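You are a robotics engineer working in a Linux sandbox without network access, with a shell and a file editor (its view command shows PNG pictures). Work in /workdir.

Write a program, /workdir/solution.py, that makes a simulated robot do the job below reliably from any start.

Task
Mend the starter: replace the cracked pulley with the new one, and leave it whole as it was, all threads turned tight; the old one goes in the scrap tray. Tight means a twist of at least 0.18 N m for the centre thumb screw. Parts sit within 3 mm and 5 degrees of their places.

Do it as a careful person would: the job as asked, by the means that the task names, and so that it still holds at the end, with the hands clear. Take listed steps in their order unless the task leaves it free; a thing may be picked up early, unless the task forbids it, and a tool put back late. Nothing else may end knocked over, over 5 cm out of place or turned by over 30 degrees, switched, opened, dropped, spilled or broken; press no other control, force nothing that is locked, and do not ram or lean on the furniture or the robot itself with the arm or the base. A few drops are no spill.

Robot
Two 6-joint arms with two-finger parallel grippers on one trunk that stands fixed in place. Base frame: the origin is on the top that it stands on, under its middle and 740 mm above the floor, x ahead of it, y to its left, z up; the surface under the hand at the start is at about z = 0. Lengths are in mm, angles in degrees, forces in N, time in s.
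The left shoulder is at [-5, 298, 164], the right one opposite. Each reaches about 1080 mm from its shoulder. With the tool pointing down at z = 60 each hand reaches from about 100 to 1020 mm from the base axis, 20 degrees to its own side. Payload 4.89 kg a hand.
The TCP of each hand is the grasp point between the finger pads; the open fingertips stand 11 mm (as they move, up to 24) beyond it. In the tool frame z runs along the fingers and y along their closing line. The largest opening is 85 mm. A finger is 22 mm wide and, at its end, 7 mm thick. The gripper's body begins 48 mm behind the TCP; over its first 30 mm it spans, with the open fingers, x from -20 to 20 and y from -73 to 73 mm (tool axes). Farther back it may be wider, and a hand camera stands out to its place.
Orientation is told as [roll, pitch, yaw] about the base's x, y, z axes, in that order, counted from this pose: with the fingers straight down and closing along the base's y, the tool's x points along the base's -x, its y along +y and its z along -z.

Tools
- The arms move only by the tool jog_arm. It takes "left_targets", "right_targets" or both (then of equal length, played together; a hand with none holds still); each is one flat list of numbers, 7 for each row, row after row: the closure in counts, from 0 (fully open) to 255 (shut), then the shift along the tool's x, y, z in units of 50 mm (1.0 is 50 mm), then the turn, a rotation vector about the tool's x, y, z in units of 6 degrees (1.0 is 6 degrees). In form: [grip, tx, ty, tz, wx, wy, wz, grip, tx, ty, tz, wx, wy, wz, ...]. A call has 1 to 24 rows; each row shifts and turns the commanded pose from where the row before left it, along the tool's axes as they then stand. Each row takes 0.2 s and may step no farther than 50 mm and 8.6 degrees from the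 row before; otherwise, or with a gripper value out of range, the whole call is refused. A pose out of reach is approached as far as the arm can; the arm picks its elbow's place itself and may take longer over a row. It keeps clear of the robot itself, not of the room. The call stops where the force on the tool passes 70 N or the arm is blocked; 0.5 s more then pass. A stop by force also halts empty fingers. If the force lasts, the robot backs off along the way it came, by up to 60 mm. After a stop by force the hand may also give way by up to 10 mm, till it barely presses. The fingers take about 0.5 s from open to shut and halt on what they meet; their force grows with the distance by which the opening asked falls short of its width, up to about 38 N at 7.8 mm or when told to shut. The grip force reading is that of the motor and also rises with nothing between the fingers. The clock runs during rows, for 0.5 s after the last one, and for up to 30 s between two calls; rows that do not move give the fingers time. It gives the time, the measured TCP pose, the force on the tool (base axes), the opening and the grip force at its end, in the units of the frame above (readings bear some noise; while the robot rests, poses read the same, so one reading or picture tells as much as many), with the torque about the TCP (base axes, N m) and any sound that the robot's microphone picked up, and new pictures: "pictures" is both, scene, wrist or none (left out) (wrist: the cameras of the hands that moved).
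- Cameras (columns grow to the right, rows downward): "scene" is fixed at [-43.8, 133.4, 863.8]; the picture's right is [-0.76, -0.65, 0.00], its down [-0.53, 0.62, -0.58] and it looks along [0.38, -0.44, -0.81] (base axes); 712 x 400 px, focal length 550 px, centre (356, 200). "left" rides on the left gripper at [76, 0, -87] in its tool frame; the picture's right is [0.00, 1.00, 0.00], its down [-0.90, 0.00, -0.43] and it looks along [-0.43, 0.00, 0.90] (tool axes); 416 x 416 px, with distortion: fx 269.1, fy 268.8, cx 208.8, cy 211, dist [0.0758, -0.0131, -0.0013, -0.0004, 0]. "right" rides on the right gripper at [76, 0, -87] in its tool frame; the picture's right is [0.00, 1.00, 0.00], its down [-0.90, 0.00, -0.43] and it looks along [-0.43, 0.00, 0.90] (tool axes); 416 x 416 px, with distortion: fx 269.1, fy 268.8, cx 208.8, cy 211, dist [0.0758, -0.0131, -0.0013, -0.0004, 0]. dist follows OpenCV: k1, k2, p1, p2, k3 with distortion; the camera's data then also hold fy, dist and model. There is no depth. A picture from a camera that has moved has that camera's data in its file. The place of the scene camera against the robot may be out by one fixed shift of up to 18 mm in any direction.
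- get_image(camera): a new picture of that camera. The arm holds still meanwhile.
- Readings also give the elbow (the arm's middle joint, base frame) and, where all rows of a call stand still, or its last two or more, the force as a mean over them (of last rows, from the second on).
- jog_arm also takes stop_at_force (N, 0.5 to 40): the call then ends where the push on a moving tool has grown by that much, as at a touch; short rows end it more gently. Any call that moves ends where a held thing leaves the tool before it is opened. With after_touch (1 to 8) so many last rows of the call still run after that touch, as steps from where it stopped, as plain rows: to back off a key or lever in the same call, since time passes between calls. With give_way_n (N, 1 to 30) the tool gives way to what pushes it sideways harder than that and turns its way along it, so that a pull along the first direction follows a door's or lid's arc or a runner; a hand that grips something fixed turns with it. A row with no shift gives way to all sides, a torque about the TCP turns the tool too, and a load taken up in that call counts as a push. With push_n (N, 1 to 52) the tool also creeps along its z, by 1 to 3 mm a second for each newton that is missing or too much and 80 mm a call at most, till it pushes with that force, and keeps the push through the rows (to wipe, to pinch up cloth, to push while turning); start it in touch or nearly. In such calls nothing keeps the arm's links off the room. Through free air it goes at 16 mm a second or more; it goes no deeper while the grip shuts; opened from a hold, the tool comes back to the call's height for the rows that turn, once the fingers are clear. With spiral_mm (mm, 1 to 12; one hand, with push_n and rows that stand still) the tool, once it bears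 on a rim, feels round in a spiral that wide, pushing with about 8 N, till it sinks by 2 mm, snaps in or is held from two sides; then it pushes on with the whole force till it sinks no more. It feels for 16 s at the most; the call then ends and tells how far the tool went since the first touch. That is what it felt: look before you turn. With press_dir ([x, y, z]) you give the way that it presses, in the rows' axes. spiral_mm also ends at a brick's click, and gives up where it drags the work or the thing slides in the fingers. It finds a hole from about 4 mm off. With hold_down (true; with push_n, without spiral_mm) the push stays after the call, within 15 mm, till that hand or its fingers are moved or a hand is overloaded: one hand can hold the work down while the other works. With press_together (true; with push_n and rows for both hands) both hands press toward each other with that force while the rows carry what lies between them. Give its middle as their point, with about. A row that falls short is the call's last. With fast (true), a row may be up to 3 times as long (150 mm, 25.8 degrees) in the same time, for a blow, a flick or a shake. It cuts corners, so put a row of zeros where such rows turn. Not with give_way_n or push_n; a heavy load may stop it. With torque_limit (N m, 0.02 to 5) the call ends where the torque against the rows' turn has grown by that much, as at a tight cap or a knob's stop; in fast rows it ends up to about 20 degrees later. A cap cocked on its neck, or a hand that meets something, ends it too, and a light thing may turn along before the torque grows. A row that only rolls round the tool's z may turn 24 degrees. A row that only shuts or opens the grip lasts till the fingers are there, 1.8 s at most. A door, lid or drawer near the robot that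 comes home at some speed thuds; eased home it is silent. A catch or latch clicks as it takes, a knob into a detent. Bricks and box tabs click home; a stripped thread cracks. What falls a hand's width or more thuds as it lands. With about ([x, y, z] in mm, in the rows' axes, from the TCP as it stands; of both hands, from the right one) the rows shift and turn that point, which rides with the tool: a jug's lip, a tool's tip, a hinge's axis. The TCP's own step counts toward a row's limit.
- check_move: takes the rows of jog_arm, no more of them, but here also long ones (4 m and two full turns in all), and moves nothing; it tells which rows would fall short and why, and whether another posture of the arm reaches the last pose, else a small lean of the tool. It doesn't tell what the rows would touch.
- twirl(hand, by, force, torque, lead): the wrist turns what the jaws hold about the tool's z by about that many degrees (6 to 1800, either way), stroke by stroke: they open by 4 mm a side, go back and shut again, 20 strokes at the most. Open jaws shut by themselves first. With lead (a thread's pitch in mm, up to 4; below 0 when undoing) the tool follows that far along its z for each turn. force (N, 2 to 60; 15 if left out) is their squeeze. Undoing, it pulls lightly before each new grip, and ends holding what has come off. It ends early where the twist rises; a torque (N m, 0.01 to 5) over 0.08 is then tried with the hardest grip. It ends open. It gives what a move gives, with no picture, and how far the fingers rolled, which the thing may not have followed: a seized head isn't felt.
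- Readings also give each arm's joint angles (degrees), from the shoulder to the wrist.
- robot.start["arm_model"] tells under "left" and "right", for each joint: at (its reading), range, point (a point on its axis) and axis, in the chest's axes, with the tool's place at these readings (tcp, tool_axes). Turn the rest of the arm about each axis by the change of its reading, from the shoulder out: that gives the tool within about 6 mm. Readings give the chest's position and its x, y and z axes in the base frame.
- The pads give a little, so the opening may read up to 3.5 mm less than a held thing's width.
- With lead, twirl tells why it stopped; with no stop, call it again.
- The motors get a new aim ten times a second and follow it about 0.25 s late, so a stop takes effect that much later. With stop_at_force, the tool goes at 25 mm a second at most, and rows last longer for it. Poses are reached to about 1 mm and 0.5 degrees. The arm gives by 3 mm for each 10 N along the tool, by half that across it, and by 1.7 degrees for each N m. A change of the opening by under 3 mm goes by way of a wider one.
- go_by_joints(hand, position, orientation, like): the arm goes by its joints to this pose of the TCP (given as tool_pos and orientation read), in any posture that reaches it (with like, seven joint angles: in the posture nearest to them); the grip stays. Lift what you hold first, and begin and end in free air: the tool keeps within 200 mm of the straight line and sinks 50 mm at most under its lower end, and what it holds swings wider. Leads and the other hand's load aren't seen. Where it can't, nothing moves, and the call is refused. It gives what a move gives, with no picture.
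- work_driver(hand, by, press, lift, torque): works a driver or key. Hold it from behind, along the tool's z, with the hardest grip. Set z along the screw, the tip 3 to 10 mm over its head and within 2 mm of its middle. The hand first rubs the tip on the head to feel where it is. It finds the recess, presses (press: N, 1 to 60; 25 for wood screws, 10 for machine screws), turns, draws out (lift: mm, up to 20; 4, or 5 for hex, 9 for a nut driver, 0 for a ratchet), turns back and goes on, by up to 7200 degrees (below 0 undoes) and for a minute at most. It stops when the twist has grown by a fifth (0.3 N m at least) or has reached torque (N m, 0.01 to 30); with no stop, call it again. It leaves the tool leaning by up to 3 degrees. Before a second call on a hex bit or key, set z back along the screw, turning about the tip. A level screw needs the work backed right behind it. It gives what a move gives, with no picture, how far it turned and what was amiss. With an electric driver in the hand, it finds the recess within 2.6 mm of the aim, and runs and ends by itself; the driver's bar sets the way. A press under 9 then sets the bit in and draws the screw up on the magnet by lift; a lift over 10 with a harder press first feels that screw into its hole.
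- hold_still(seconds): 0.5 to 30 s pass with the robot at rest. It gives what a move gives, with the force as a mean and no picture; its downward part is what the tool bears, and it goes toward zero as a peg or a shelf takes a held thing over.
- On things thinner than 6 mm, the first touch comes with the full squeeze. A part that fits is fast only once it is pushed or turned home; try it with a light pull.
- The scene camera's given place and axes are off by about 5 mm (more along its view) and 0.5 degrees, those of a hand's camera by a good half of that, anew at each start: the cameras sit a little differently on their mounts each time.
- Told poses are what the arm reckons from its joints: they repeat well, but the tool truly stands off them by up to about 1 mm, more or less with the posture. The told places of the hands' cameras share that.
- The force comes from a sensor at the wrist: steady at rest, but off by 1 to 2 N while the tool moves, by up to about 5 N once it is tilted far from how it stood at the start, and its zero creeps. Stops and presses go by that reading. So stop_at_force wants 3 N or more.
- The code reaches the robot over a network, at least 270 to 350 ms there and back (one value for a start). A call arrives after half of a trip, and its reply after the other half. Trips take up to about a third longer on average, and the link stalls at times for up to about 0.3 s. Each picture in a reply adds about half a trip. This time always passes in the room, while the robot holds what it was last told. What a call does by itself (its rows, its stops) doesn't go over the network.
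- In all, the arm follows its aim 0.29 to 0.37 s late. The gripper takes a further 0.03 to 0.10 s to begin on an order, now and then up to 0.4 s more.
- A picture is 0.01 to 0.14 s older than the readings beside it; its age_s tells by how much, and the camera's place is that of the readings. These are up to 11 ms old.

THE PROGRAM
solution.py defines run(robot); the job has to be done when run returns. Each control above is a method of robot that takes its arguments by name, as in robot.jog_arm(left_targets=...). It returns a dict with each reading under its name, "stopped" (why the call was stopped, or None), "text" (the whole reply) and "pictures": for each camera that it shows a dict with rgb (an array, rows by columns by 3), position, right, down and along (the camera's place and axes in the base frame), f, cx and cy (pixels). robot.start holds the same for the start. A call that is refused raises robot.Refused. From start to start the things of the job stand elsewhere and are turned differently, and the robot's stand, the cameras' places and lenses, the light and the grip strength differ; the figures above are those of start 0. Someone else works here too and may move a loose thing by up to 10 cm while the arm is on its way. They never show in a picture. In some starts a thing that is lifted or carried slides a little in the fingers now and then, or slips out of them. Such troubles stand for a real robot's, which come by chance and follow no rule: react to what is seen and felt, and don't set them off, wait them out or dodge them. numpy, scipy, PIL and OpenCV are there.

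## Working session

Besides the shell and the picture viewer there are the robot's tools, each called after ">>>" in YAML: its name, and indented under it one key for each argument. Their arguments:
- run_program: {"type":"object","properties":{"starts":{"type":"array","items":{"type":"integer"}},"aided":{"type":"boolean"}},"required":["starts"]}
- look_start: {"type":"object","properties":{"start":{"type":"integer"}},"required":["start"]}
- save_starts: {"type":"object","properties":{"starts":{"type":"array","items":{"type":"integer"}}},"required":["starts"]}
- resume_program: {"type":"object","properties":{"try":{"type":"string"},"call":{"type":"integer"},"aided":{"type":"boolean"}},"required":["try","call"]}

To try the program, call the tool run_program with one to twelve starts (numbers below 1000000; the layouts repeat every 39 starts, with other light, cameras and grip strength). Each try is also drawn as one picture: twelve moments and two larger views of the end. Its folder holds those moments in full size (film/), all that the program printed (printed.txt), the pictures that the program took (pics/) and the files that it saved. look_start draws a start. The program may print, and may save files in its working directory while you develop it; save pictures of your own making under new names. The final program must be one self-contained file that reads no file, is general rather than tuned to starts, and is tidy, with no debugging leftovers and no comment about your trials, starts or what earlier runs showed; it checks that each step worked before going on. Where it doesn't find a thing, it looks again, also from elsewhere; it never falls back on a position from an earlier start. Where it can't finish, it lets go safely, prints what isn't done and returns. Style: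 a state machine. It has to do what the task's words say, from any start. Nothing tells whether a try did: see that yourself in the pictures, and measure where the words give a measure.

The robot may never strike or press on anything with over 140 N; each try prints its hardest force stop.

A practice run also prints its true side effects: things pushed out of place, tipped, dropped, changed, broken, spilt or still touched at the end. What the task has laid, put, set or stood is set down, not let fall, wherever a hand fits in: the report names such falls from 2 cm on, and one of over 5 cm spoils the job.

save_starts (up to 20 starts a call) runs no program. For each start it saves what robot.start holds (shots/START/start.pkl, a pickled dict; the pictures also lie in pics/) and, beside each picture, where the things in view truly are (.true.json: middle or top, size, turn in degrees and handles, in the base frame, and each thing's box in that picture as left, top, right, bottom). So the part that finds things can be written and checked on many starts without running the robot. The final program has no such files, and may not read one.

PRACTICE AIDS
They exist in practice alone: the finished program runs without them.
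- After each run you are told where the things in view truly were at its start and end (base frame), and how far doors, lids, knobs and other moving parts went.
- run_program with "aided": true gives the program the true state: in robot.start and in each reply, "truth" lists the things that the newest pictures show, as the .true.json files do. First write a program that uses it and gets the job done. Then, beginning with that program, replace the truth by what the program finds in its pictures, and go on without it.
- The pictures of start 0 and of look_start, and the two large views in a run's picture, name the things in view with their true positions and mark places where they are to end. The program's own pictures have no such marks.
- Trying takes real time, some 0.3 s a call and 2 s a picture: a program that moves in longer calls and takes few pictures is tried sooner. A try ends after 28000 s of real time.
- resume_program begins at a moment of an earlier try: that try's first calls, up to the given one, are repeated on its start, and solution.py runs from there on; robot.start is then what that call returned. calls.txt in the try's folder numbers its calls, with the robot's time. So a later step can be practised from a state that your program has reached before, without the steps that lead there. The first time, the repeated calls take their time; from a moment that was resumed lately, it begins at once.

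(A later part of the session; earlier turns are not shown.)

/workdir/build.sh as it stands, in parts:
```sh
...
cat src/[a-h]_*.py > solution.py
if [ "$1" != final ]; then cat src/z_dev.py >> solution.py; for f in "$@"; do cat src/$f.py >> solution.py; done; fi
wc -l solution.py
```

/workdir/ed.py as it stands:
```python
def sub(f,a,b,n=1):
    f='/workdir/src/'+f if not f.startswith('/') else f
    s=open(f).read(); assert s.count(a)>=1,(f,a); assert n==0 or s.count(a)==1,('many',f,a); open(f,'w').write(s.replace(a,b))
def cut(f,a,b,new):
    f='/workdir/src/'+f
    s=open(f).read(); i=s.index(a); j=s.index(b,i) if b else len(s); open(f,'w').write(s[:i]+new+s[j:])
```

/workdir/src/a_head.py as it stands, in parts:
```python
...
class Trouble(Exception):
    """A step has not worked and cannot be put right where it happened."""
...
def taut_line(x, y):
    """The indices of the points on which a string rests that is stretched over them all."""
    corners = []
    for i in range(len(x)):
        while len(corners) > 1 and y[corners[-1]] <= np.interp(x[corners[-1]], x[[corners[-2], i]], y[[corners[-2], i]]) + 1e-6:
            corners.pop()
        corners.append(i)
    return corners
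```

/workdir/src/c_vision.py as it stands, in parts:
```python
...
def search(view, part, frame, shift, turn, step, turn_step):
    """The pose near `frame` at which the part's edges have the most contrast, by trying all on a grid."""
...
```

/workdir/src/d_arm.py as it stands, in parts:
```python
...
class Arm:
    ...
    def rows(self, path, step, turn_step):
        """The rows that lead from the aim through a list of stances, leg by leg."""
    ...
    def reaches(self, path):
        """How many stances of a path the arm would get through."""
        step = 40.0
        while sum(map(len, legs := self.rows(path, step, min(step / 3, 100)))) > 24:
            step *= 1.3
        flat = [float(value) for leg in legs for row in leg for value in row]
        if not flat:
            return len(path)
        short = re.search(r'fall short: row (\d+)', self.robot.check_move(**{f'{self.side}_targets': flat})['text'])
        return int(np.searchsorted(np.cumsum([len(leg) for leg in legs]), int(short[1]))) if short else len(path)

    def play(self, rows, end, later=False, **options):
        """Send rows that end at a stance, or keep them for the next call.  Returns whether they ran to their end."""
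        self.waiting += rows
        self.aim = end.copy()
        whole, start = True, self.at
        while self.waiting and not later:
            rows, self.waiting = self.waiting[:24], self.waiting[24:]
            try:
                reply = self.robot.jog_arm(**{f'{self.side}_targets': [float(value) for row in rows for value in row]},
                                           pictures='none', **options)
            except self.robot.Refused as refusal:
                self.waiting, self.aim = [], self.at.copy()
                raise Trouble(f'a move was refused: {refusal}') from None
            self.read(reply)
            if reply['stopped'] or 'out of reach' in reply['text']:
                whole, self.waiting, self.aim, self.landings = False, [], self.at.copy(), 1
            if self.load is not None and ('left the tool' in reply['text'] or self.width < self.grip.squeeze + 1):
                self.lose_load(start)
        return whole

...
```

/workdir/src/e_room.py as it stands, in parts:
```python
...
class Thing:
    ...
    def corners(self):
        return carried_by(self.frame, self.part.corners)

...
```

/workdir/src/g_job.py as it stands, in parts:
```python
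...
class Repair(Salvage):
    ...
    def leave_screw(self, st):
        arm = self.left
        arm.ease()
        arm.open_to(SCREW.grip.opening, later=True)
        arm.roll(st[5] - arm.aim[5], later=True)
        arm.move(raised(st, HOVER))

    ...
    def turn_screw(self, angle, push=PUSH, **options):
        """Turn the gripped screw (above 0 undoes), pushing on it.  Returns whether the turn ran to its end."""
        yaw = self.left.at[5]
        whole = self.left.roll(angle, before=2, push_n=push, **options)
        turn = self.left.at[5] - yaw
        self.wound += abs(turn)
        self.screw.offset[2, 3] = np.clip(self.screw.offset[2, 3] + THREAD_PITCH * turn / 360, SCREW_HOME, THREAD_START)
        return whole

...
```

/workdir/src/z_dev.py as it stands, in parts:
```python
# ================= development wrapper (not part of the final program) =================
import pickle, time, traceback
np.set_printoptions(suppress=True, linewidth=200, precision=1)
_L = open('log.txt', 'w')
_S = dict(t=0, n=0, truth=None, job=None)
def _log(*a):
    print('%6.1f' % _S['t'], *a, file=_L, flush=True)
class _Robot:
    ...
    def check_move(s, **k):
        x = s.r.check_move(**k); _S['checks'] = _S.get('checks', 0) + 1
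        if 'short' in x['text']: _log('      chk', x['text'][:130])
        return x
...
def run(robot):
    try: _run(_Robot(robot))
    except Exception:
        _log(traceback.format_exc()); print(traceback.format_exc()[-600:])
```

```bash
cd /workdir && python - <<'E'
from ed import *
cut('d_arm.py','''        """How many stances of a path the arm would get through."""''','''    def play(''','''        """How many stances of a path the arm would get through.  It is checked as finely as the 24 rows of a call allow."""
        for stride, step in product((1, 2, 4, 8), 40 * 1.3 ** np.arange(9)):
            legs = self.rows(path[(len(path) - 1) % stride::stride], step, min(step / 3, 100))
            if sum(map(len, legs)) <= 24:
                break
        flat = [float(value) for leg in legs for row in leg for value in row]
        if not flat:
            return len(path)
        try:
            short = re.search(r'fall short: row (\\d+)', self.robot.check_move(**{f'{self.side}_targets': flat})['text'])
        except self.robot.Refused:
            return 0
        missed = np.count_nonzero(np.cumsum([len(leg) for leg in legs]) >= int(short[1])) if short else 0
        return max(0, len(path) - stride * missed)

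''')
sub('a_head.py',"y[[corners[-2], i]]) + 1e-6:","y[[corners[-2], i]]) + 0.3:")
sub('g_job.py','''        self.wound += abs(turn)
''','''        if not whole and 'torque_limit' not in options:
            self.leave_screw(self.left.at)
            raise Trouble('the hand is blocked while it turns the screw')
        self.wound += abs(turn)
''')
sub('z_dev.py',"import pickle, time, traceback\n","import faulthandler, pickle, time, traceback\n")
sub('z_dev.py',"""    print('%6.1f' % _S['t'], *a, file=_L, flush=True)""","""    print('%6.1f' % _S['t'], *a, file=_L, flush=True); faulthandler.dump_traceback_later(600, exit=True, file=_L)""")
sub('z_dev.py',"""print(traceback.format_exc()[-600:])""","""print(traceback.format_exc()[-600:])
    faulthandler.cancel_dump_traceback_later()""")
E
grep -n "while " src/[a-h]_*.py | grep -v '"""' | grep -v '#'; grep -B4 -A1 "fingers met" runs/023_start23/log.txt | grep -E "stop_at|TROUBLE" | cut -c1-260; python s.py 023 3 4 7 | cut -c1-140
```

```text
src/a_head.py:90:        while len(corners) > 1 and y[corners[-1]] <= np.interp(x[corners[-1]], x[[corners[-2], i]], y[[corners[-2], i]]) + 0.3:
src/c_vision.py:283:    while len(found) < 6 and np.max(votes) > 0.4:
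src/d_arm.py:119:        while self.waiting and not later:
src/g_job.py:29:        while state is not None:
src/g_job.py:161:            raise Trouble('the hand is blocked while it turns the screw')
src/g_job.py:169:        while self.wound < FULL_TRAVEL + 1200:
src/g_job.py:184:        while arm.aim[5] > last + 5 and max(twists) < self.TIGHT_AIM and sum(twist > 0.15 for twist in twists) < 6:
src/g_job.py:198:            while self.wound < enough:
src/g_job.py:268:        while twist < 0.07:
 326.2     jog l 7 {'stop_at_force': 7} [270.9, -141.1, 31.0] [0.0, -15.1, 2.5] F [-1.7, 0.4, 1.7] Mz -0.03 w 39.2 0.1 stopped in row 7 (left hand): the force on the tool changed by as much as was asked; the commanded pose now lies on the row's line, as far al
 327.6 TROUBLE right_fallen the fingers met something on their way down
 360.6     jog l 7 {'stop_at_force': 7} [276.9, -141.9, 31.1] [0.2, 0.0, -174.5] F [-1.1, 1.1, 1.6] Mz -0.02 w 38.7 0.1 stopped in row 7 (left hand): the force on the tool changed by as much as was asked; the commanded pose now lies on the row's line, as far a
 361.9 TROUBLE right_fallen the fingers met something on their way down
 400.2     jog l 7 {'stop_at_force': 7} [280.6, -140.0, 30.9] [-0.1, -29.9, -175.5] F [0.3, 0.1, -0.6] Mz 0.02 w 39.2 0.4 stopped in row 7 (left hand): the force on the tool changed by as much as was asked; the commanded pose now lies on the row's line, as far
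 401.6 TROUBLE right_fallen the fingers met something on their way down
 436.8     jog l 8 {'stop_at_force': 7} [274.8, -140.6, 31.0] [-0.1, 15.0, 4.2] F [-0.2, -0.4, -0.6] Mz -0.02 w 38.5 0.1 stopped in row 8 (left hand): the force on the tool changed by as much as was asked; the commanded pose now lies on the row's line, as far 
 438.1 TROUBLE right_fallen the fingers met something on their way down
 476.4     jog l 8 {'stop_at_force': 7} [271.9, -140.6, 31.1] [0.0, -15.2, 5.3] F [-1.8, 0.5, 1.4] Mz -0.04 w 38.7 0.1 stopped in row 8 (left hand): the force on the tool changed by as much as was asked; the commanded pose now lies on the row's line, as far al
 477.8 TROUBLE right_fallen the fingers met something on their way down
 511.3     jog l 8 {'stop_at_force': 7} [261.4, -142.3, 29.8] [-0.2, 45.0, -175.2] F [-2.9, 1.5, 3.8] Mz -0.22 w 39.2 0.2 stopped in row 7 (left hand): the force on the tool changed by as much as was asked; the commanded pose now lies on the row's line, as far
 512.7 TROUBLE right_fallen the fingers met something on their way down
== start3 t=452 chk 36 last right_fallen
    187 stow_screw wiggle
    209 slide friction q0.72 [ 0.2  0.1 -3.3] tilt 0.7 ERR [0.2 0.1] z0.9 yaw 0.0 tilt 0
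    238 induced drop of cracked pulley u 0.78 [ 234.4 -184.5 85.9 -0.1 -0. -164.9]
    243 T:remove_pulley the cracked pulley slipped out of the fingers
    278 ready False
    278   loc cracked_pulley v25 q0.65 [ 235.1 -175.9 28.4] tilt 15 ERR [0.1 0.1 0.4] {[235, -176, 28], T15}
    290 picked w 56.3/57.0 lean -15 -> 0 in hand [0.1 0. 2.9]
    301 set down [ 239.5 -115. 80.9 -0.1 0.2 -75.2]
    319 ready True 1.00/0.57 0.95/0.57 0.91/0.57 1.00/0.56
    319   loc cracked_pulley v29 q0.72 [ 240.1 -115.1 16.8] tilt 0 ERR [ 0.1 -0.1 0.8] {[240, -115, 16], T0}
    336 induced drop of new pulley u 0.73 [ 196.8 -361.4 91.4 0. 0. -145.1]
    342 T:fit_pulley the new pulley slipped out of the fingers
    382 ready False
    382   loc new_pulley v39 q0.53 [ 192.3 -335.6 36.3] tilt 22 ERR [-1.7 1.4 5.3] {[194, -337, 31], T20}
    382 T:right_fallen the new pulley is out of reach
    406 ready False
    406   loc new_pulley v43 q0.57 [ 192.9 -335.5 37.4] tilt 22 ERR [-1.1 1.5 6.4] {[194, -337, 31], T20}
    423 T:right_fallen the fingers did not close on the new pulley
    440 ready False
    440   loc new_pulley v47 q0.65 [ 196.7 -336.7 32.7] tilt 18 ERR [-0.3 -0.7 1.7] {[197, -336, 31], T20}
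    452 picked w 56.8/57.0 lean -15 -> 3 in hand [-0.7 0. 1.8]
== start4 t=670 chk 18 last give_up
    174 slide friction q0.63 [ 1.6  0.2 -1.6] tilt 0.1 ERR [0.6 1.1] z-2.1 yaw 0.0 tilt 0
    200 T:remove_pulley the cracked pulley slipped out of the fingers
    242 ready False
    242   loc cracked_pulley v25 q0.58 [ 317.9 -257.4 36. ] tilt 0 ERR [-1.1 -1.4 1. ] {[319, -256, 35], T7}
    255 picked w 57.0/57.0 lean 0 -> -0 in hand [0.4 0. 2.2]
    266 set down [354.6 -64.9 83.1 0.1 0.1 45.2]
    282 ready True 0.83/0.58 0.92/0.58 0.09/0.70 0.38/0.55 0.90/0.61
    282   loc cracked_pulley v29 q0.71 [355.3 -64.1 17. ] tilt 0 ERR [-0.7 -0.1 1. ] {[356, -64, 16], T0}
    319 fit_pawls err pawl ERR [-2.5 -1. ] z-1.0 yaw 3.0 tilt 12
    327 induced drop of pawl u 0.49 [ 323.7 -214.8 79.6 -0.1 -0.1 -87.4]
    335 T:fit_pawls the pawl slipped out of the fingers
    388 ready False
    388   loc pawl v42 q0.49 [ 310.3 -235.5 13.7] tilt 90 ERR [-1.7 -0.5 0.7] {[312, -235, 13], T90}
    402 picked w 27.8/26.6 lean 0 -> 67 in hand [-0.2 0. 5.3]
    413 right_fallen lower over 10.4
    415 set down [ 246.6 -252.7 80.6 0.2 44.9 -105. ]
    434 ready False
    434   loc pawl v46 q0.45 [ 256.4 -239.2 12.8] tilt 90 ERR [-0.6 -0.2 -0.2] {[257, -239, 13], T90}
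    444 T:right_fallen the fingers met something on their way down
    464 ready False
    464   loc pawl v50 q0.54 [ 256.3 -239.2 13.2] tilt 90 ERR [-0.7 -0.2 0.2] {[257, -239, 13], T90}
    474 T:right_fallen the fingers met something on their way down
    492 ready False
    492   loc pawl v54 q0.54 [ 256.1 -239.8 12.5] tilt 90 ERR [-1.9 -0.8 -0.5] {[258, -239, 13], T90}
    503 T:right_fallen the fingers met something on their way down
    523 ready False
    523   loc pawl v58 q0.52 [ 258.3 -233.2 13.5] tilt 79 ERR [-0.7 0.8 0.5] {[259, -234, 13], T90}
    547 T:right_fallen the pawl slipped out of the fingers
    568 ready False
    568   loc pawl v62 q0.49 [ 264.7 -231.5 12.8] tilt 90 ERR [-1.3 0.5 -0.2] {[266, -232, 13], T90}
    585 T:right_fallen the pawl slipped out of the fingers
    604 ready False
    604   loc pawl v66 q0.47 [ 266.3 -233.3 12.1] tilt 90 ERR [-1.7 -0.3 -0.9] {[268, -233, 13], T90}
    616 picked w 28.1/25.3 lean -0 -> 67 in hand [7. 0. 4.7]
    627 right_fallen lower over 10.6
    629 set down [ 252.4 -232.2 83.9 -0.2 44.8 74.9]
    650 ready False
    650   loc pawl v70 q0.52 [ 250.3 -242.7 12.7] tilt 90 ERR [-0.7 0.3 -0.3] {[251, -243, 13], T90}
    667 T:right_fallen the pawl slipped out of the fingers
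== start7 t=944 chk 0 last give_up
    158 induced drop of thumb screw u 0.14 [ 326. -294.8 103.1 0. 0. -173.5]
    162 T:stow_screw the thumb screw slipped out of the fingers
    275 ready False
    275   loc thumb_screw v25 q0.39 [ 327.2 -373.3 23.2] tilt 67 ERR [-103.8 -416.3 10.2] {[431, 43, 13], T90}
    294 T:right_fallen the fingers did not close on the thumb screw
    310 ready False
    310   loc thumb_screw v28 q0.36 [ 314. -398.9 29.9] tilt 152 ERR [-117. -441.9 16.9] {[431, 43, 13], T90}
    325 T:right_fallen the fingers did not close on the thumb screw
    564 T:find_fallen the thumb screw is not to be found
    564   loc thumb_screw v66 q0.25 [ 234.8 -233.6 15.7] tilt 180 ERR [-196.2 -276.6 2.7] {[431, 43, 13], T90}
    792 T:find_fallen the thumb screw is not to be found
    792   loc thumb_screw v100 q0.28 [ 385.8 -275.2 18.5] tilt 134 ERR [ -45.2 -318.2 5.5] {[431, 43, 13], T90}
    841 ready False
    841   loc thumb_screw v107 q0.36 [ 362.3 -407.8 24. ] tilt 142 ERR [ -68.7 -450.8 11. ] {[431, 43, 13], T90}
    856 T:right_fallen the fingers did not close on the thumb screw
    873 ready False
    873   loc thumb_screw v111 q0.34 [ 374.2 -408. 8.9] tilt 66 ERR [ -56.8 -451. -4.1] {[431, 43, 13], T90}
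    887 T:right_fallen the fingers met something on their way down
    900 ready False
    900   loc thumb_screw v114 q0.34 [ 376.9 -403.5 14.3] tilt 180 ERR [ -54.1 -446.5 1.3] {[431, 43, 13], T90}
    915 T:right_fallen the fingers did not close on the thumb screw
    926 ready False
    926   loc thumb_screw v117 q0.34 [ 378.5 -407.3 8.6] tilt 66 ERR [ -52.5 -450.3 -4.4] {[431, 43, 13], T90}
    940 T:right_fallen the fingers did not close on the thumb screw
```

```bash
cd /workdir && ls && cat build.sh && wc -l src/*.py
```

```text
build.sh
cal1.py
cal12.pkl
cases.py
col.py
dry.py
e1.py
e10.py
e11.py
e12.py
e13.py
e2.py
e3.py
e4.py
e5.py
e6.py
e7.py
e8.py
e9.py
ed.py
fix11.npy
lib.py
mk.sh
mosaic.py
mount11.npy
o1.py
o2.py
pics
pm.py
runs
s.py
shots
solution.py
src
src_019
src_022
start0
summ.py
t1.py
t2.py
t3.py
t4.py
t5.py
t6.py
t7.py
tt.py
u.py
v
vis.py
x1.py
x2.py
x3.py
#!/bin/bash
cd /workdir
cat src/[a-h]_*.py > solution.py
if [ "$1" != final ]; then cat src/z_dev.py >> solution.py; for f in "$@"; do cat src/$f.py >> solution.py; done; fi
wc -l solution.py
   95 src/a_head.py
  158 src/b_models.py
  326 src/c_vision.py
  189 src/d_arm.py
  120 src/e_room.py
  412 src/f_skills.py
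  122 src/f_tumble.py
  300 src/g_job.py
   33 src/x_exp.py
   25 src/y_drop.py
   92 src/z_dev.py
 1872 total
```

```bash
cd /workdir && cat src/a_head.py src/b_models.py src/c_vision.py
```

```text
"""Mend the recoil starter: swap the cracked pulley for the new one and close it up again.

The left arm does the work on the starter, the right arm takes the old pulley to the scrap tray.
Everything is found by fitting the parts' outlines to the pictures of the hand cameras.
Lengths are in mm, angles in degrees, forces in N.
"""
import math
import re
from collections import Counter
from contextlib import suppress
from dataclasses import dataclass
from itertools import islice, product

import cv2
import numpy as np
from scipy.ndimage import gaussian_filter1d, maximum_filter1d
from scipy.spatial import ConvexHull
from scipy.spatial.transform import Rotation


class Trouble(Exception):
    """A step has not worked and cannot be put right where it happened."""


class OutOfReach(Trouble):
    """This arm cannot get at a thing."""


# ---------------------------------------------------------------- geometry

def pose(position=(0, 0, 0), yaw=0.0):
    """The 4 x 4 pose of something upright."""
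    out = np.eye(4)
    out[:3, :3] = Rotation.from_euler('z', yaw, degrees=True).as_matrix()
    out[:3, 3] = position
    return out


def nudged(frame, change):
    """A pose shifted along, and turned about, its own axes."""
    step = np.eye(4)
    step[:3, :3] = Rotation.from_rotvec(np.radians(change[3:6])).as_matrix()
    step[:3, 3] = change[:3]
    return frame @ step


def change_between(frame, other):
    """The nudge that takes one pose to another."""
    step = np.linalg.inv(frame) @ other
    return np.array([*step[:3, 3], *np.degrees(Rotation.from_matrix(step[:3, :3]).as_rotvec())])


def carried_by(frame, points):
    return np.asarray(points, float) @ frame[:3, :3].T + frame[:3, 3]


def yaw_of(frame):
    return math.degrees(math.atan2(frame[1, 0] - frame[0, 1], frame[0, 0] + frame[1, 1]))


def tilt_of(frame):
    return math.degrees(math.acos(np.clip(frame[2, 2], -1, 1)))


def wrapped(angle, period=360.0):
    return (angle + period / 2) % period - period / 2


def heading(angle):
    return np.array([math.cos(math.radians(angle)), math.sin(math.radians(angle)), 0.0])


def direction_of(vector):
    return math.degrees(math.atan2(vector[1], vector[0]))


def gap(a, b):
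    """The level distance between two points."""
    return math.hypot(a[0] - b[0], a[1] - b[1])


def middle_of(points):
    return (points.min(axis=0) + points.max(axis=0)) / 2


def taut_line(x, y):
    """The indices of the points on which a string rests that is stretched over them all."""
    corners = []
    for i in range(len(x)):
        while len(corners) > 1 and y[corners[-1]] <= np.interp(x[corners[-1]], x[[corners[-2], i]], y[[corners[-2], i]]) + 0.3:
            corners.pop()
        corners.append(i)
    return corners


# ---------------------------------------------------------------- the parts

# Colours are measured against the bench's own colour.  An edge is known by the mix of
# red, green and blue in which the material stands out from what lies beside it.
BLUE, RED, BROWN, BRASS = (-1, 0, 1), (1, -1, 0), (1, 0, -1), (1, 0, -0.6)
WHITE, LIGHT = (0.6, 0, 0.4), (0.4, 0.4, 0.2)
GLOSSY = (0.45, 0.45, 0.1)      # may be lighter or darker than its background

# An edge shows always, only where its wall faces the camera, or only where it faces away.
ALWAYS, FACING, AVERTED = 0, 1, -1


def edge_rows(points, normals, colour, shows):
    """One row for each sample of an edge: point, normal out of the material, colour, showing, gloss."""
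    return np.hstack([points, normals, np.tile([*colour, shows, colour is GLOSSY], (len(points), 1))])


def arc(radius, z, colour, shows=ALWAYS, centre=(0, 0), span=(0, 360), hole=False):
    length = math.radians(span[1] - span[0]) * radius
    count = max(4, round(4.5 * math.sqrt(length * (span[1] - span[0]) / 360)))
    normals = np.array([heading(span[0] + (i + 0.5) / count * (span[1] - span[0])) for i in range(count)])
    return edge_rows(normals * radius + [centre[0], centre[1], z], -normals if hole else normals, colour, shows)


def sides(corners, z, colour, shows=ALWAYS, spacing=1.5):
    """Straight edges from corner to corner, the material being on their left."""
    rows = []
    for a, b in zip(np.array(corners[:-1], float), np.array(corners[1:], float)):
        length = np.linalg.norm(b - a)
        along = (b - a) / length
        steps = np.linspace(0.6 * spacing, length - 0.6 * spacing, max(2, round(length / spacing)))
        points = np.column_stack([a + steps[:, None] * along, np.full(len(steps), z)])
        rows.append(edge_rows(points, np.tile([along[1], -along[0], 0], (len(steps), 1)), colour, shows))
    return np.vstack(rows)


def box(x, y):
    return [(x, y), (-x, y), (-x, -y), (x, -y), (x, y)]


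class Solid:
    """A convex piece of a part, between two heights.  One with a colour class helps to find the part after a fall."""

    def __init__(self, outline, bottom, top, hue=None):
        self.corners = np.array([(x, y, z) for z in (bottom, top) for x, y in outline], float)
        self.planes = np.unique(ConvexHull(self.corners).equations.round(6), axis=0)
        self.hue = hue

    def distance(self, points):
        """About how far each point lies outside; below 0 inside."""
        return (points @ self.planes[:, :3].T + self.planes[:, 3]).max(axis=1)


def circle(radius, centre=(0, 0)):
    return [radius * heading(angle)[:2] + centre[:2] for angle in range(0, 360, 15)]


@dataclass
class Grip:
    point: tuple        # midway between the places that the pads touch, in the part's frame
    depth: float        # how far the fingertips go below that point
    turns: tuple        # the hand's possible yaws against the part
    width: float
    opening: float      # before and after
    squeeze: float      # the opening asked while holding


@dataclass(eq=False)
class Part:
    """A thing of the job.  Its frame is at its foot, on its axis (a pawl's: on its hole)."""
    name: str
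    edges: np.ndarray
    hue: str            # its colour class
    patch: tuple        # height, radius on which the hue is found, radius on which it is not
    period: float       # the turn after which it looks the same; 0 if round
    solids: tuple
    grip: Grip = None
    rests: tuple = (0, 180)     # the tilts at which it lies still on a flat surface

    def __post_init__(self):
        self.corners = np.vstack([solid.corners for solid in self.solids])
        self.radius = np.linalg.norm(self.corners[:, :2], axis=1).max()
        self.middle = middle_of(self.solids[0].corners)


LUG_ANGLES = (-90, 30, 150)
PAWL_OUTLINE = [(0, -6.15), (8.05, -5.63), (17.15, -8.92), (20, -5.9), (13.05, 2.57), (1.18, 5.85)]


def housing_edges():
    """The rim and the three lugs; the shaft's wings lie along x."""
    rows = []
    for angle in LUG_ANGLES:
        lug = 68.05 * heading(angle)
        rows += [arc(58.1, 22, BLUE, AVERTED, span=(angle + 12, angle + 108)),
                 arc(8.1, 22, BLUE, AVERTED, lug, (angle - 110, angle + 110)),
                 arc(2.55, 22, BLUE, ALWAYS, lug, hole=True)]
    return np.vstack(rows)


def pulley_edges(colour):
    """The flange, and the bore with its slot along x."""
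    rows = [arc(48, 13.1, colour, AVERTED, span=(a, a + 90)) for a in (0, 90, 180, 270)]
    for s in (1, -1):
        slot = s * np.array([(7.4, 3.05), (12.55, 3.05), (12.55, -3.05), (7.4, -3.05)])
        rows += [sides(slot, 22, LIGHT, spacing=1.0), arc(7.5, 22, LIGHT, span=(s * 90 - 55, s * 90 + 55), hole=True)]
    return np.vstack(rows)


def pawl_edges():
    return np.vstack([sides(PAWL_OUTLINE, 10, RED, AVERTED), arc(6, 10, RED, AVERTED, span=(80, 270)),
                      arc(2.8, 10.3, RED, hole=True)])


def plate_edges():
    return np.vstack([*(arc(25.1, z, BRASS, shows, span=(a, a + 180)) for z, shows in ((14, AVERTED), (5.3, FACING)) for a in (0, 180)),
                      arc(3.7, 7, LIGHT, hole=True)])


def screw_edges():
    return np.vstack([arc(12.5, z, GLOSSY, shows, span=(a, a + 90))
                      for z, shows in ((31, AVERTED), (23, FACING)) for a in (0, 90, 180, 270)])


def stand_edges():
    return np.vstack([sides(box(30, 22), 20, BROWN, AVERTED, 3), arc(3.5, 20, LIGHT, hole=True)])


def pulley(name, colour, hue):
    solids = (Solid(circle(48), 0, 13, hue), Solid(circle(28.5), 13, 22), *(Solid(circle(2.8, (0, y)), 22, 32) for y in (19, -19)))
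    return Part(name, pulley_edges(colour), hue, (13, 40, 62), 180, solids, Grip((0, 0, 19), 4, ANY_WAY, 57, 72, 49))


ANY_WAY = tuple(range(-180, 180, 15))

HOUSING = Part('housing', housing_edges(), 'blue', (22, 56, 85), 120,
               (Solid(circle(58), 0, 22), Solid(circle(7), 22, 42), *(Solid(circle(8, 68 * heading(a)), 0, 22) for a in LUG_ANGLES)))
NEW_PULLEY = pulley('new pulley', WHITE, 'white')
OLD_PULLEY = pulley('cracked pulley', BROWN, 'brown')
PAWL = Part('pawl', pawl_edges(), 'red', (8, 3, 19), 360, (Solid(PAWL_OUTLINE + circle(6)[7:18], 0, 10, 'red'),),
            Grip((7, -2, 6.2), 4, (-106, 74), 26.5, 38, 21.5), (0, 90, 180))
PLATE = Part('friction plate', plate_edges(), 'brass', (12, 19, 36), 0, (Solid(circle(25), 5.3, 14, 'brass'), Solid(circle(7), 0, 5.3)),
             Grip((0, 0, 9.7), 4.5, ANY_WAY, 50, 64, 43))
SCREW = Part('thumb screw', screw_edges(), 'black', (27, 7, 24), 0,
             (Solid(circle(12.8), 23, 31, 'black'), Solid(circle(6), 12, 23, 'steel'), Solid(circle(3), 0, 12, 'steel')),
             Grip((0, 0, 27), 10.8, ANY_WAY, 26, 36, 19), (0, 66.5, 90, 180))
STAND = Part('screw stand', stand_edges(), 'brown', (20, 15, 50), 180, (Solid(box(30, 22), 0, 20),))
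TRAY = Part('scrap tray', np.vstack([sides(box(75, 75), 28, RED, AVERTED, 8), sides(box(75, 75), 0, RED, FACING, 8)]), 'red', (16, 62, 120), 90,
            tuple(Solid(np.add(box(x, y), (s * (75 - x), s * (75 - y))), 0, 28) for x, y in ((75, 1.5), (1.5, 75)) for s in (1, -1)))

MAT_TOP = 3.0
PULLEY_SEAT, PLATE_SEAT = 9.0, 37.0     # heights over the housing's foot
SCREW_HOME, THREAD_START = 32.0, 38.0
THREAD_PITCH = 1.0
FULL_TRAVEL = 360 * (THREAD_START - SCREW_HOME) / THREAD_PITCH
PINS = (pose((0, 19, 22), 0), pose((0, -19, 22), 180))      # where the pawls sit on a pulley


# ---------------------------------------------------------------- seeing

def fingertip_depth(width):
    """How far the fingertips stand beyond the TCP at an opening."""
    return float(np.interp(width, [0, 18, 26, 41, 55, 68, 85], [24.6, 24.8, 24.3, 22.9, 20.4, 17.2, 11.3]))


def bench_colour(rgb):
    """The middle colour of a picture's green pixels."""
    rgb = rgb.reshape(-1, 3).astype(float)
    green = rgb[(rgb[:, 1] > 1.015 * np.maximum(rgb[:, 0], rgb[:, 2])) & (rgb[:, 1] > 60)]
    green = green if len(green) > 2000 else rgb
    return np.median(green / (green[:, 1:2] + 1), axis=0) * np.median(green[:, 1])


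def camera_frame(picture):
    frame = pose(picture['position'])
    u, _, vt = np.linalg.svd(np.array([picture['right'], picture['down'], picture['along']]).T)
    frame[:3, :3] = u @ vt
    return frame


class View:
    """A picture of a hand camera, with the hand as it stood.

    `mount` is the correction of the camera's told place, `held` the part in the fingers and its pose.
    """

    def __init__(self, picture, bench, mount, hand, width, held=None):
        self.lens = (picture['f'], picture.get('fy', picture['f']), picture['cx'], picture['cy'])
        self.dist = picture.get('dist', np.zeros(5))
        self.image = ((picture['rgb'] + 3.0) / bench).astype(np.float32)
        self.told = camera_frame(picture)
        self.camera = nudged(self.told, mount)
        self.hand, self.width, self.held = hand, width, held
        self.behind_load = self.silhouette([] if held is None else [held])

    def project(self, points, camera=None):
        camera = self.camera if camera is None else camera
        local = (points - camera[:3, 3]) @ camera[:3, :3]
        depth = np.maximum(local[..., 2], 1.0)
        x, y = np.clip(local[..., 0] / depth, -1.5, 1.5), np.clip(local[..., 1] / depth, -1.5, 1.5)
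        k1, k2, p1, p2, k3 = self.dist
        r2 = x * x + y * y
        gain = 1 + r2 * (k1 + r2 * (k2 + r2 * k3))
        fx, fy, cx, cy = self.lens
        return np.stack([fx * (x * gain + 2 * p1 * x * y + p2 * (r2 + 2 * x * x)) + cx,
                         fy * (y * gain + p1 * (r2 + 2 * y * y) + 2 * p2 * x * y) + cy], axis=-1)

    def sample(self, pixels, image=None):
        """The picture's values at an array (rows x columns x 2) of pixel positions."""
        return cv2.remap(self.image if image is None else image, pixels.astype(np.float32), None,
                         cv2.INTER_LINEAR, borderMode=cv2.BORDER_REPLICATE)

    def sees(self, points, past_load=True):
        """Which points lie in the picture, hidden neither by the gripper nor by what it holds."""
        pixels = self.project(points)
        rows, columns = self.image.shape[:2]
        clear = ((pixels > 2) & (pixels < [columns - 3, rows - 3])).all(axis=-1)
        to_hand = np.linalg.inv(self.hand)
        eye, local = carried_by(to_hand, self.camera[:3, 3]), carried_by(to_hand, points)
        tip = -fingertip_depth(self.width) - 1.5
        for x in (-20, -12, 0, 12):
            share = (x - eye[0]) / np.maximum(local[..., 0] - eye[0], 1e-6)
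            y, z = np.abs(eye[1] + share * (local[..., 1] - eye[1])), eye[2] + share * (local[..., 2] - eye[2])
            finger = (z > (tip if x > -20 else tip + 36)) & (y > self.width / 2 - 2.5) & (y < self.width / 2 + 11 + 0.8 * (z - tip - 8).clip(0))
            clear &= ~((share < 1) & (finger | (z > 36)))
        if past_load:
            column, row = np.moveaxis(pixels.clip(0, [columns - 1, rows - 1]).astype(int), -1, 0)
            clear &= self.behind_load[row, column] == 0
        return clear

    def silhouette(self, placed):
        """A mask of the pixels that some parts, each at its pose, take up, with a margin."""
        mask = np.zeros(self.image.shape[:2], np.uint8)
        for part, frame in placed:
            for solid in part.solids:
                cv2.fillConvexPoly(mask, cv2.convexHull(self.project(carried_by(frame, solid.corners)).astype(np.int32)), 1)
        return cv2.dilate(mask, cv2.getStructuringElement(cv2.MORPH_ELLIPSE, (7, 7)))

    def hue(self, name):
        """A picture of how surely each pixel is of a colour class, from 0 to 1."""
        red, green, blue = np.moveaxis(np.log(cv2.GaussianBlur(self.image, (0, 0), 0.8)), -1, 0)
        u, v = red - green, blue - green
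        warm, rosy, light = u - v, u + 0.5 * v, np.maximum(red, blue)
        margins = {
            'bench': lambda: [0.5 + (0.1 - np.hypot(u, v)) / 0.06, (green + 1.0) / 0.3],
            'blue': lambda: [(-warm - 0.2) / 0.3],
            'red': lambda: [(u + 0.3 * v - 0.6) / 0.3],
            'brown': lambda: [(warm - 0.25) / 0.2, (0.85 - u) / 0.2, (rosy - 0.12) / 0.08],
            'brass': lambda: [np.maximum((warm - 0.2) / 0.2, (green - 0.3) / 0.1), (0.2 - rosy) / 0.08],
            'white': lambda: [(u + v - 0.06) / 0.1, (0.35 - np.abs(warm)) / 0.1, (green + 0.45) / 0.3],
            'steel': lambda: [(rosy - 0.04) / 0.08, (0.4 - np.abs(warm)) / 0.15, (light + 0.9) / 0.4],
            'black': lambda: [(rosy - 0.06) / 0.08, (0.45 - np.abs(warm)) / 0.15, (-0.45 - light) / 0.25],
            'dark': lambda: [(-0.45 - light) / 0.25],
        }
        return np.min(margins[name](), axis=0).clip(0, 1)

    def patches(self, name, others):
        """A colour class without thin fringes, its bleeding into the dark, and what known parts account for."""
        hue = cv2.morphologyEx(self.hue(name), cv2.MORPH_OPEN, np.ones((5, 5)) if name == 'steel' else np.ones((3, 3)))
        if name == 'red':
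            hue *= self.image[..., 0]
            hue /= cv2.dilate(hue, np.ones((7, 7))).clip(0.3)
        return hue * (1 - self.silhouette([(part, frame) for part, frame in others if part.hue == name]))

    def plan(self, name, grid, z):
        """A colour class laid out on a level grid of points, and where that grid is seen."""
        points = np.dstack([grid, np.full(grid.shape[:2], float(z))])
        seen = self.sees(points)
        return self.sample(self.project(points), self.hue(name)) * seen, seen

    def shows_colour(self, part, frame):
        """Whether a round part's colour is there in the picture, all round its axis."""
        height, radius, _ = part.patch
        ring = carried_by(frame, [radius * heading(angle) + [0, 0, height] for angle in range(0, 360, 15)])
        seen = self.sees(ring)
        return seen.sum() > 6 and self.sample(self.project(ring)[None], self.hue(part.hue))[0, seen].mean() > 0.6

    def showing(self, part, frame):
        """The rows of a part's edges that should show, were it at that pose."""
        points = carried_by(frame, part.edges[:, :3])
        facing = ((self.camera[:3, 3] - points) * (part.edges[:, 3:6] @ frame[:3, :3].T)).sum(axis=1)
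        in_hand = self.held is not None and self.held[0] is part and gap(self.held[1][:3, 3], frame[:3, 3]) < 25 \
            and abs(self.held[1][2, 3] - frame[2, 3]) < 15
        return part.edges[(facing * part.edges[:, 9] >= 0) & self.sees(points, not in_hand)]

    def edges_near(self, rows, frame, reach):
        """For each edge sample: the nearby pixel where the picture has such an edge, its normal, its strength."""
        points, normals = carried_by(frame, rows[:, :3]), rows[:, 3:6] @ frame[:3, :3].T
        pixels = self.project(points)
        along = self.project(points + 0.1 * np.cross(frame[:3, 2], normals)) - pixels
        across = along[:, ::-1] * [1, -1] / np.linalg.norm(along, axis=1, keepdims=True)
        across *= np.sign(((self.project(points + 0.1 * normals) - pixels) * across).sum(axis=1, keepdims=True))
        offsets = np.arange(-reach - 2, reach + 2.01, 0.25)
        profile = (self.sample(pixels[:, None] + offsets[:, None] * across[:, None]) * rows[:, None, 6:9]).sum(axis=2)
        slope = -4 * gaussian_filter1d(profile, 2.5, axis=1, order=1)
        slope = np.where(rows[:, 10:], np.abs(slope), slope)
        before, at, after = slope[:, 7:-9], slope[:, 8:-8], slope[:, 9:-7]
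        peaks = at * (at >= before) * (at > after)
        best = (np.arange(len(rows)), (peaks * np.exp(-0.7 * (offsets[8:-8] / reach) ** 2)).argmax(axis=1))
        curve = np.minimum(before[best] - 2 * at[best] + after[best], -1e-9)
        found = offsets[8:-8][best[1]] + 0.25 * np.clip(0.5 * (before[best] - after[best]) / curve, -1, 1)
        return pixels + found[:, None] * across, across, peaks[best]


@dataclass
class Fit:
    frame: np.ndarray
    quality: float      # the share of the showing edge samples that are met in the pictures
    cover: float = 1.0  # the share of all edge samples that show, in the best picture
    mount: np.ndarray = None


ON_A_SURFACE = (30, 30, 0.2, 0, 0, 30)
AT_ANY_HEIGHT = (30, 30, 5, 0, 0, 30)
EDGE_STRENGTH = 0.035


def refine(views, part, frame, freedom=ON_A_SURFACE, axes=None, mount_freedom=(0,) * 6, reaches=(4, 3, 2, 2), seeds=None):
    """Least-squares fit of a part's edges to pictures.

    `freedom` is how far each of the six coordinates may be off, in the frame `axes`; `mount_freedom` is the same for
    the camera.
    """
    axes = frame if axes is None else axes
    rest = np.linalg.inv(axes) @ frame
    spread = np.array([*freedom, *mount_freedom], float)
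    spread[5] *= part.period > 0
    free = np.flatnonzero(spread)
    state = np.zeros(12)
    cameras = [view.camera for view in views]

    def misses(values):
        at = nudged(axes, values[:6]) @ rest
        return np.concatenate([((view.project(carried_by(at, rows[:, :3]), nudged(camera, values[6:])) - pixels) * across).sum(axis=1)
                               for view, camera, rows, pixels, across, _ in matches])

    for reach in reaches:
        matches = []
        for view, camera, frame in zip(views, cameras, seeds or [nudged(axes, state[:6]) @ rest] * len(views)):
            view.camera = nudged(camera, state[6:])
            rows = view.showing(part, frame)
            if len(rows):
                matches.append((view, camera, rows, *view.edges_near(rows, frame, reach)))
            view.camera = camera
        seeds = None
        if not matches:
            return Fit(frame, 0.0, 0.0, state[6:])
        strength = np.concatenate([match[5] for match in matches])
        for _ in range(3):
            miss = misses(state)
            slopes = np.column_stack([(misses(state + 0.01 * np.eye(12)[i]) - miss) / 0.01 for i in free])
            weight = (strength / EDGE_STRENGTH - 0.5).clip(0, 1) / (1 + (miss / max(0.2 * reach, 1.5 * np.median(np.abs(miss)))) ** 2) / 0.5 ** 2
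            normal = slopes.T @ (weight[:, None] * slopes) + np.diag(spread[free] ** -2)
            state[free] -= np.linalg.solve(normal, slopes.T @ (weight * miss) + state[free] / spread[free] ** 2)
    met = (np.abs(misses(state)) < 0.9) & (strength > EDGE_STRENGTH)
    cover = max(len(match[2]) for match in matches) / len(part.edges)
    return Fit(nudged(axes, state[:6]) @ rest, float(met.mean()), cover, state[6:])


def search(view, part, frame, shift, turn, step, turn_step):
    """The pose near `frame` at which the part's edges have the most contrast, by trying all on a grid."""
    image = cv2.GaussianBlur(view.image, (0, 0), max(0.5, 0.4 * step * view.lens[0] / np.linalg.norm(view.camera[:3, 3] - frame[:3, 3])))
    offsets = np.arange(-round(shift / step), round(shift / step) + 1) * step
    shifts = np.array([(x, y, 0) for x in offsets for y in offsets])
    turns = np.arange(-round(turn / turn_step), round(turn / turn_step) + 1) * turn_step if part.period else [0]
    best, best_score = frame, -np.inf
    for angle in turns:
        turned = nudged(frame, [0, 0, 0, 0, 0, angle])
        rows = view.showing(part, turned)
        if len(rows) == 0:
            continue
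        inside, outside = (view.sample(view.project(carried_by(turned, rows[:, :3] + side * rows[:, 3:6]) + shifts[:, None]), image)
                           for side in (-max(step, 1.0), max(step, 1.0)))
        contrast = ((inside - outside) * rows[:, 6:9]).sum(axis=2)
        score = np.where(rows[:, 10], np.abs(contrast), contrast).clip(-0.1, 0.3).sum(axis=1) / (len(rows) + 5)
        if score.max() > best_score:
            best, best_score = pose(shifts[score.argmax()]) @ turned, score.max()
    return best


def level_grid(centre, half, step):
    offsets = np.arange(-half, half + step / 2, step)
    return np.dstack(np.meshgrid(centre[0] + offsets, centre[1] + offsets, indexing='ij'))


def candidates(view, part, centre, half, z):
    """Places within `half` of a centre where a patch of the part's colour and size lies, the likeliest first."""
    height, inner, outer = part.patch
    step = min(3.0, inner / 2)
    grid = level_grid(centre, half + outer, step)
    hue, seen = view.plan(part.hue, grid, z + height)
    distance = np.linalg.norm(level_grid((0, 0), step * math.ceil(outer / step + 1), step), axis=2)

    def ring_mean(radius, least):
        ring = (np.abs(distance - radius) < step).astype(np.float32)
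        total, count = (cv2.filter2D(a.astype(np.float32), -1, ring, borderType=cv2.BORDER_CONSTANT) for a in (hue, seen))
        return total / np.maximum(count, least * ring.sum())

    score = cv2.GaussianBlur(ring_mean(inner, 0.7) - ring_mean(outer, 0.3), (0, 0), 0.3 * (outer - inner) / step / 2)
    peaks = np.argwhere((score == cv2.dilate(score, np.ones((9, 9)))) & (score > 0.2))
    return [grid[i, j] for i, j in sorted(peaks, key=lambda ij: -score[ij[0], ij[1]])[:4]]


def match(view, part, frame, shift, turn, freedom=ON_A_SURFACE):
    """Fit a part that lies within a shift and a turn of a pose."""
    if shift > 3:
        frame = search(view, part, frame, shift, turn, 2.0, min(12.0, 180 / part.radius))
        turn = turn if part.period == 180 else min(turn, 12)
    return refine([view], part, search(view, part, frame, 2.4, turn, 0.8, min(6.0, 120 / part.radius)), freedom)


def discover(view, part, centre, half, z, freedom=ON_A_SURFACE):
    """All fits of a part that stands at height z within `half` of a centre, the best first."""
    fits = [match(view, part, pose([x, y, z]), 10, part.period / 2, freedom) for x, y in candidates(view, part, centre, half, z)]
    return sorted(fits, key=lambda fit: -fit.quality * min(1.0, fit.cover / 0.5))


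def outline_contrast(view, hue, corners, offset):
    """For each of many poses of a convex solid: how much more of a hue lies just inside its outline than just outside."""
    pixels = view.project(corners)
    ends = np.take_along_axis(pixels, (pixels @ np.transpose(circle(1))).argmax(axis=1)[..., None], axis=1)
    along = np.roll(ends, -1, axis=1) - ends
    length = np.linalg.norm(along, axis=2)
    out = along[..., ::-1] * [offset, -offset] / (length[..., None] + 1e-6)
    contrast = sum(view.sample(ends + share * along - out, hue) - view.sample(ends + share * along + out, hue) for share in (0.25, 0.75))
    return (contrast * length).sum(axis=1) / (2 * length.sum(axis=1))


def blobs(views, part, centre, half, others):
    """Points within `half` of a centre where all the pictures show a patch of the part's colour and size."""
    size = np.ptp(part.solids[0].corners[:, 1]) / 2
    grid = level_grid(centre, half, 4.0)
    points = np.vstack([np.dstack([grid, np.full(grid.shape[:2], z)]) for z in range(5, 70, 6)])
    votes = 0
    for view in views:
        hue = sum(view.patches(name, others) for name in {solid.hue for solid in part.solids if solid.hue})
        pixels = size * view.lens[0] / np.linalg.norm(view.camera[:3, 3] - [*centre[:2], 15])
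        spots = cv2.GaussianBlur(hue, (0, 0), 0.4 * pixels) - cv2.GaussianBlur(hue, (0, 0), 1.5 * pixels)
        votes = votes + np.sqrt(view.sample(view.project(points), spots).clip(0)) * view.sees(points)
    found = []
    while len(found) < 6 and np.max(votes) > 0.4:
        found.append(points[np.unravel_index(votes.argmax(), votes.shape)])
        votes[np.linalg.norm(points[..., :2] - found[-1][:2], axis=2) < size + 20] = 0
    return found


def tumbled(views, part, near, others):
    """The fit of a part that may lie any way up near a point: many guesses climb toward the best match of its outlines.

    `others` are the known parts with their poses.
    """
    solids = [solid for solid in part.solids if solid.hue]
    size = np.ptp(solids[0].corners[:, 1]) / 2
    hues = [{solid.hue: view.patches(solid.hue, others) for solid in solids} for view in views]
    random = np.random.default_rng(0)
    places = near + random.normal(0, 7, (1, 2500, 3))
    turns = Rotation.random(2500, random_state=0).as_matrix()[None]
    for spread, keep in zip(np.geomspace(1, 0.05, 40), np.geomspace(200, 10, 40).astype(int)):
        sunk = (turns[..., 2, :] @ (part.corners - part.middle).T).min(axis=2) + places[..., 2] + 1.5
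        scores = 0.01 * turns[..., 2, 2] + sunk.clip(None, 0) / 20
        for solid in solids:
            corners = ((solid.corners - part.middle) @ np.swapaxes(turns, 2, 3) + places[:, :, None]).reshape(scores.size, -1, 3)
            for view, hue in zip(views, hues):
                offset = max(1.0, 0.45 * size * spread) * view.lens[0] / np.linalg.norm(view.camera[:3, 3] - near)
                blurred = cv2.GaussianBlur(hue[solid.hue], (0, 0), 0.5 * offset)
                scores += outline_contrast(view, blurred, corners, offset).reshape(scores.shape) / len(views)
        best = np.argsort(-scores.max(axis=0))[:keep]
        best = (scores.argmax(axis=0)[best], best)
        steps = random.normal(size=(12, keep, 6)) * random.uniform(0, spread, (12, keep, 2)).repeat(3, axis=2) * ([0.5 * size] * 3 + [0.6] * 3)
        steps[0] = 0
        places = places[best] + steps[..., :3]
        turns = Rotation.from_rotvec(steps[..., 3:].reshape(-1, 3)).as_matrix().reshape(12, keep, 3, 3) @ turns[best]
    frame = pose(places[0, 0])
    frame[:3, :3] = turns[0, 0]
    return Fit(nudged(settled(frame, part.rests), [*-part.middle, 0, 0, 0]), scores.max())


def settled(frame, tilts):
    """A frame brought to one of some tilts, if it is near one."""
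    change = min((tilt - tilt_of(frame) for tilt in tilts), key=abs)
    hinge = np.cross(frame[2, :3], (0, 0, 1))
    return nudged(frame, [0, 0, 0, *(change * hinge / (np.linalg.norm(hinge) + 1e-9))]) if abs(change) < 9 else frame
```

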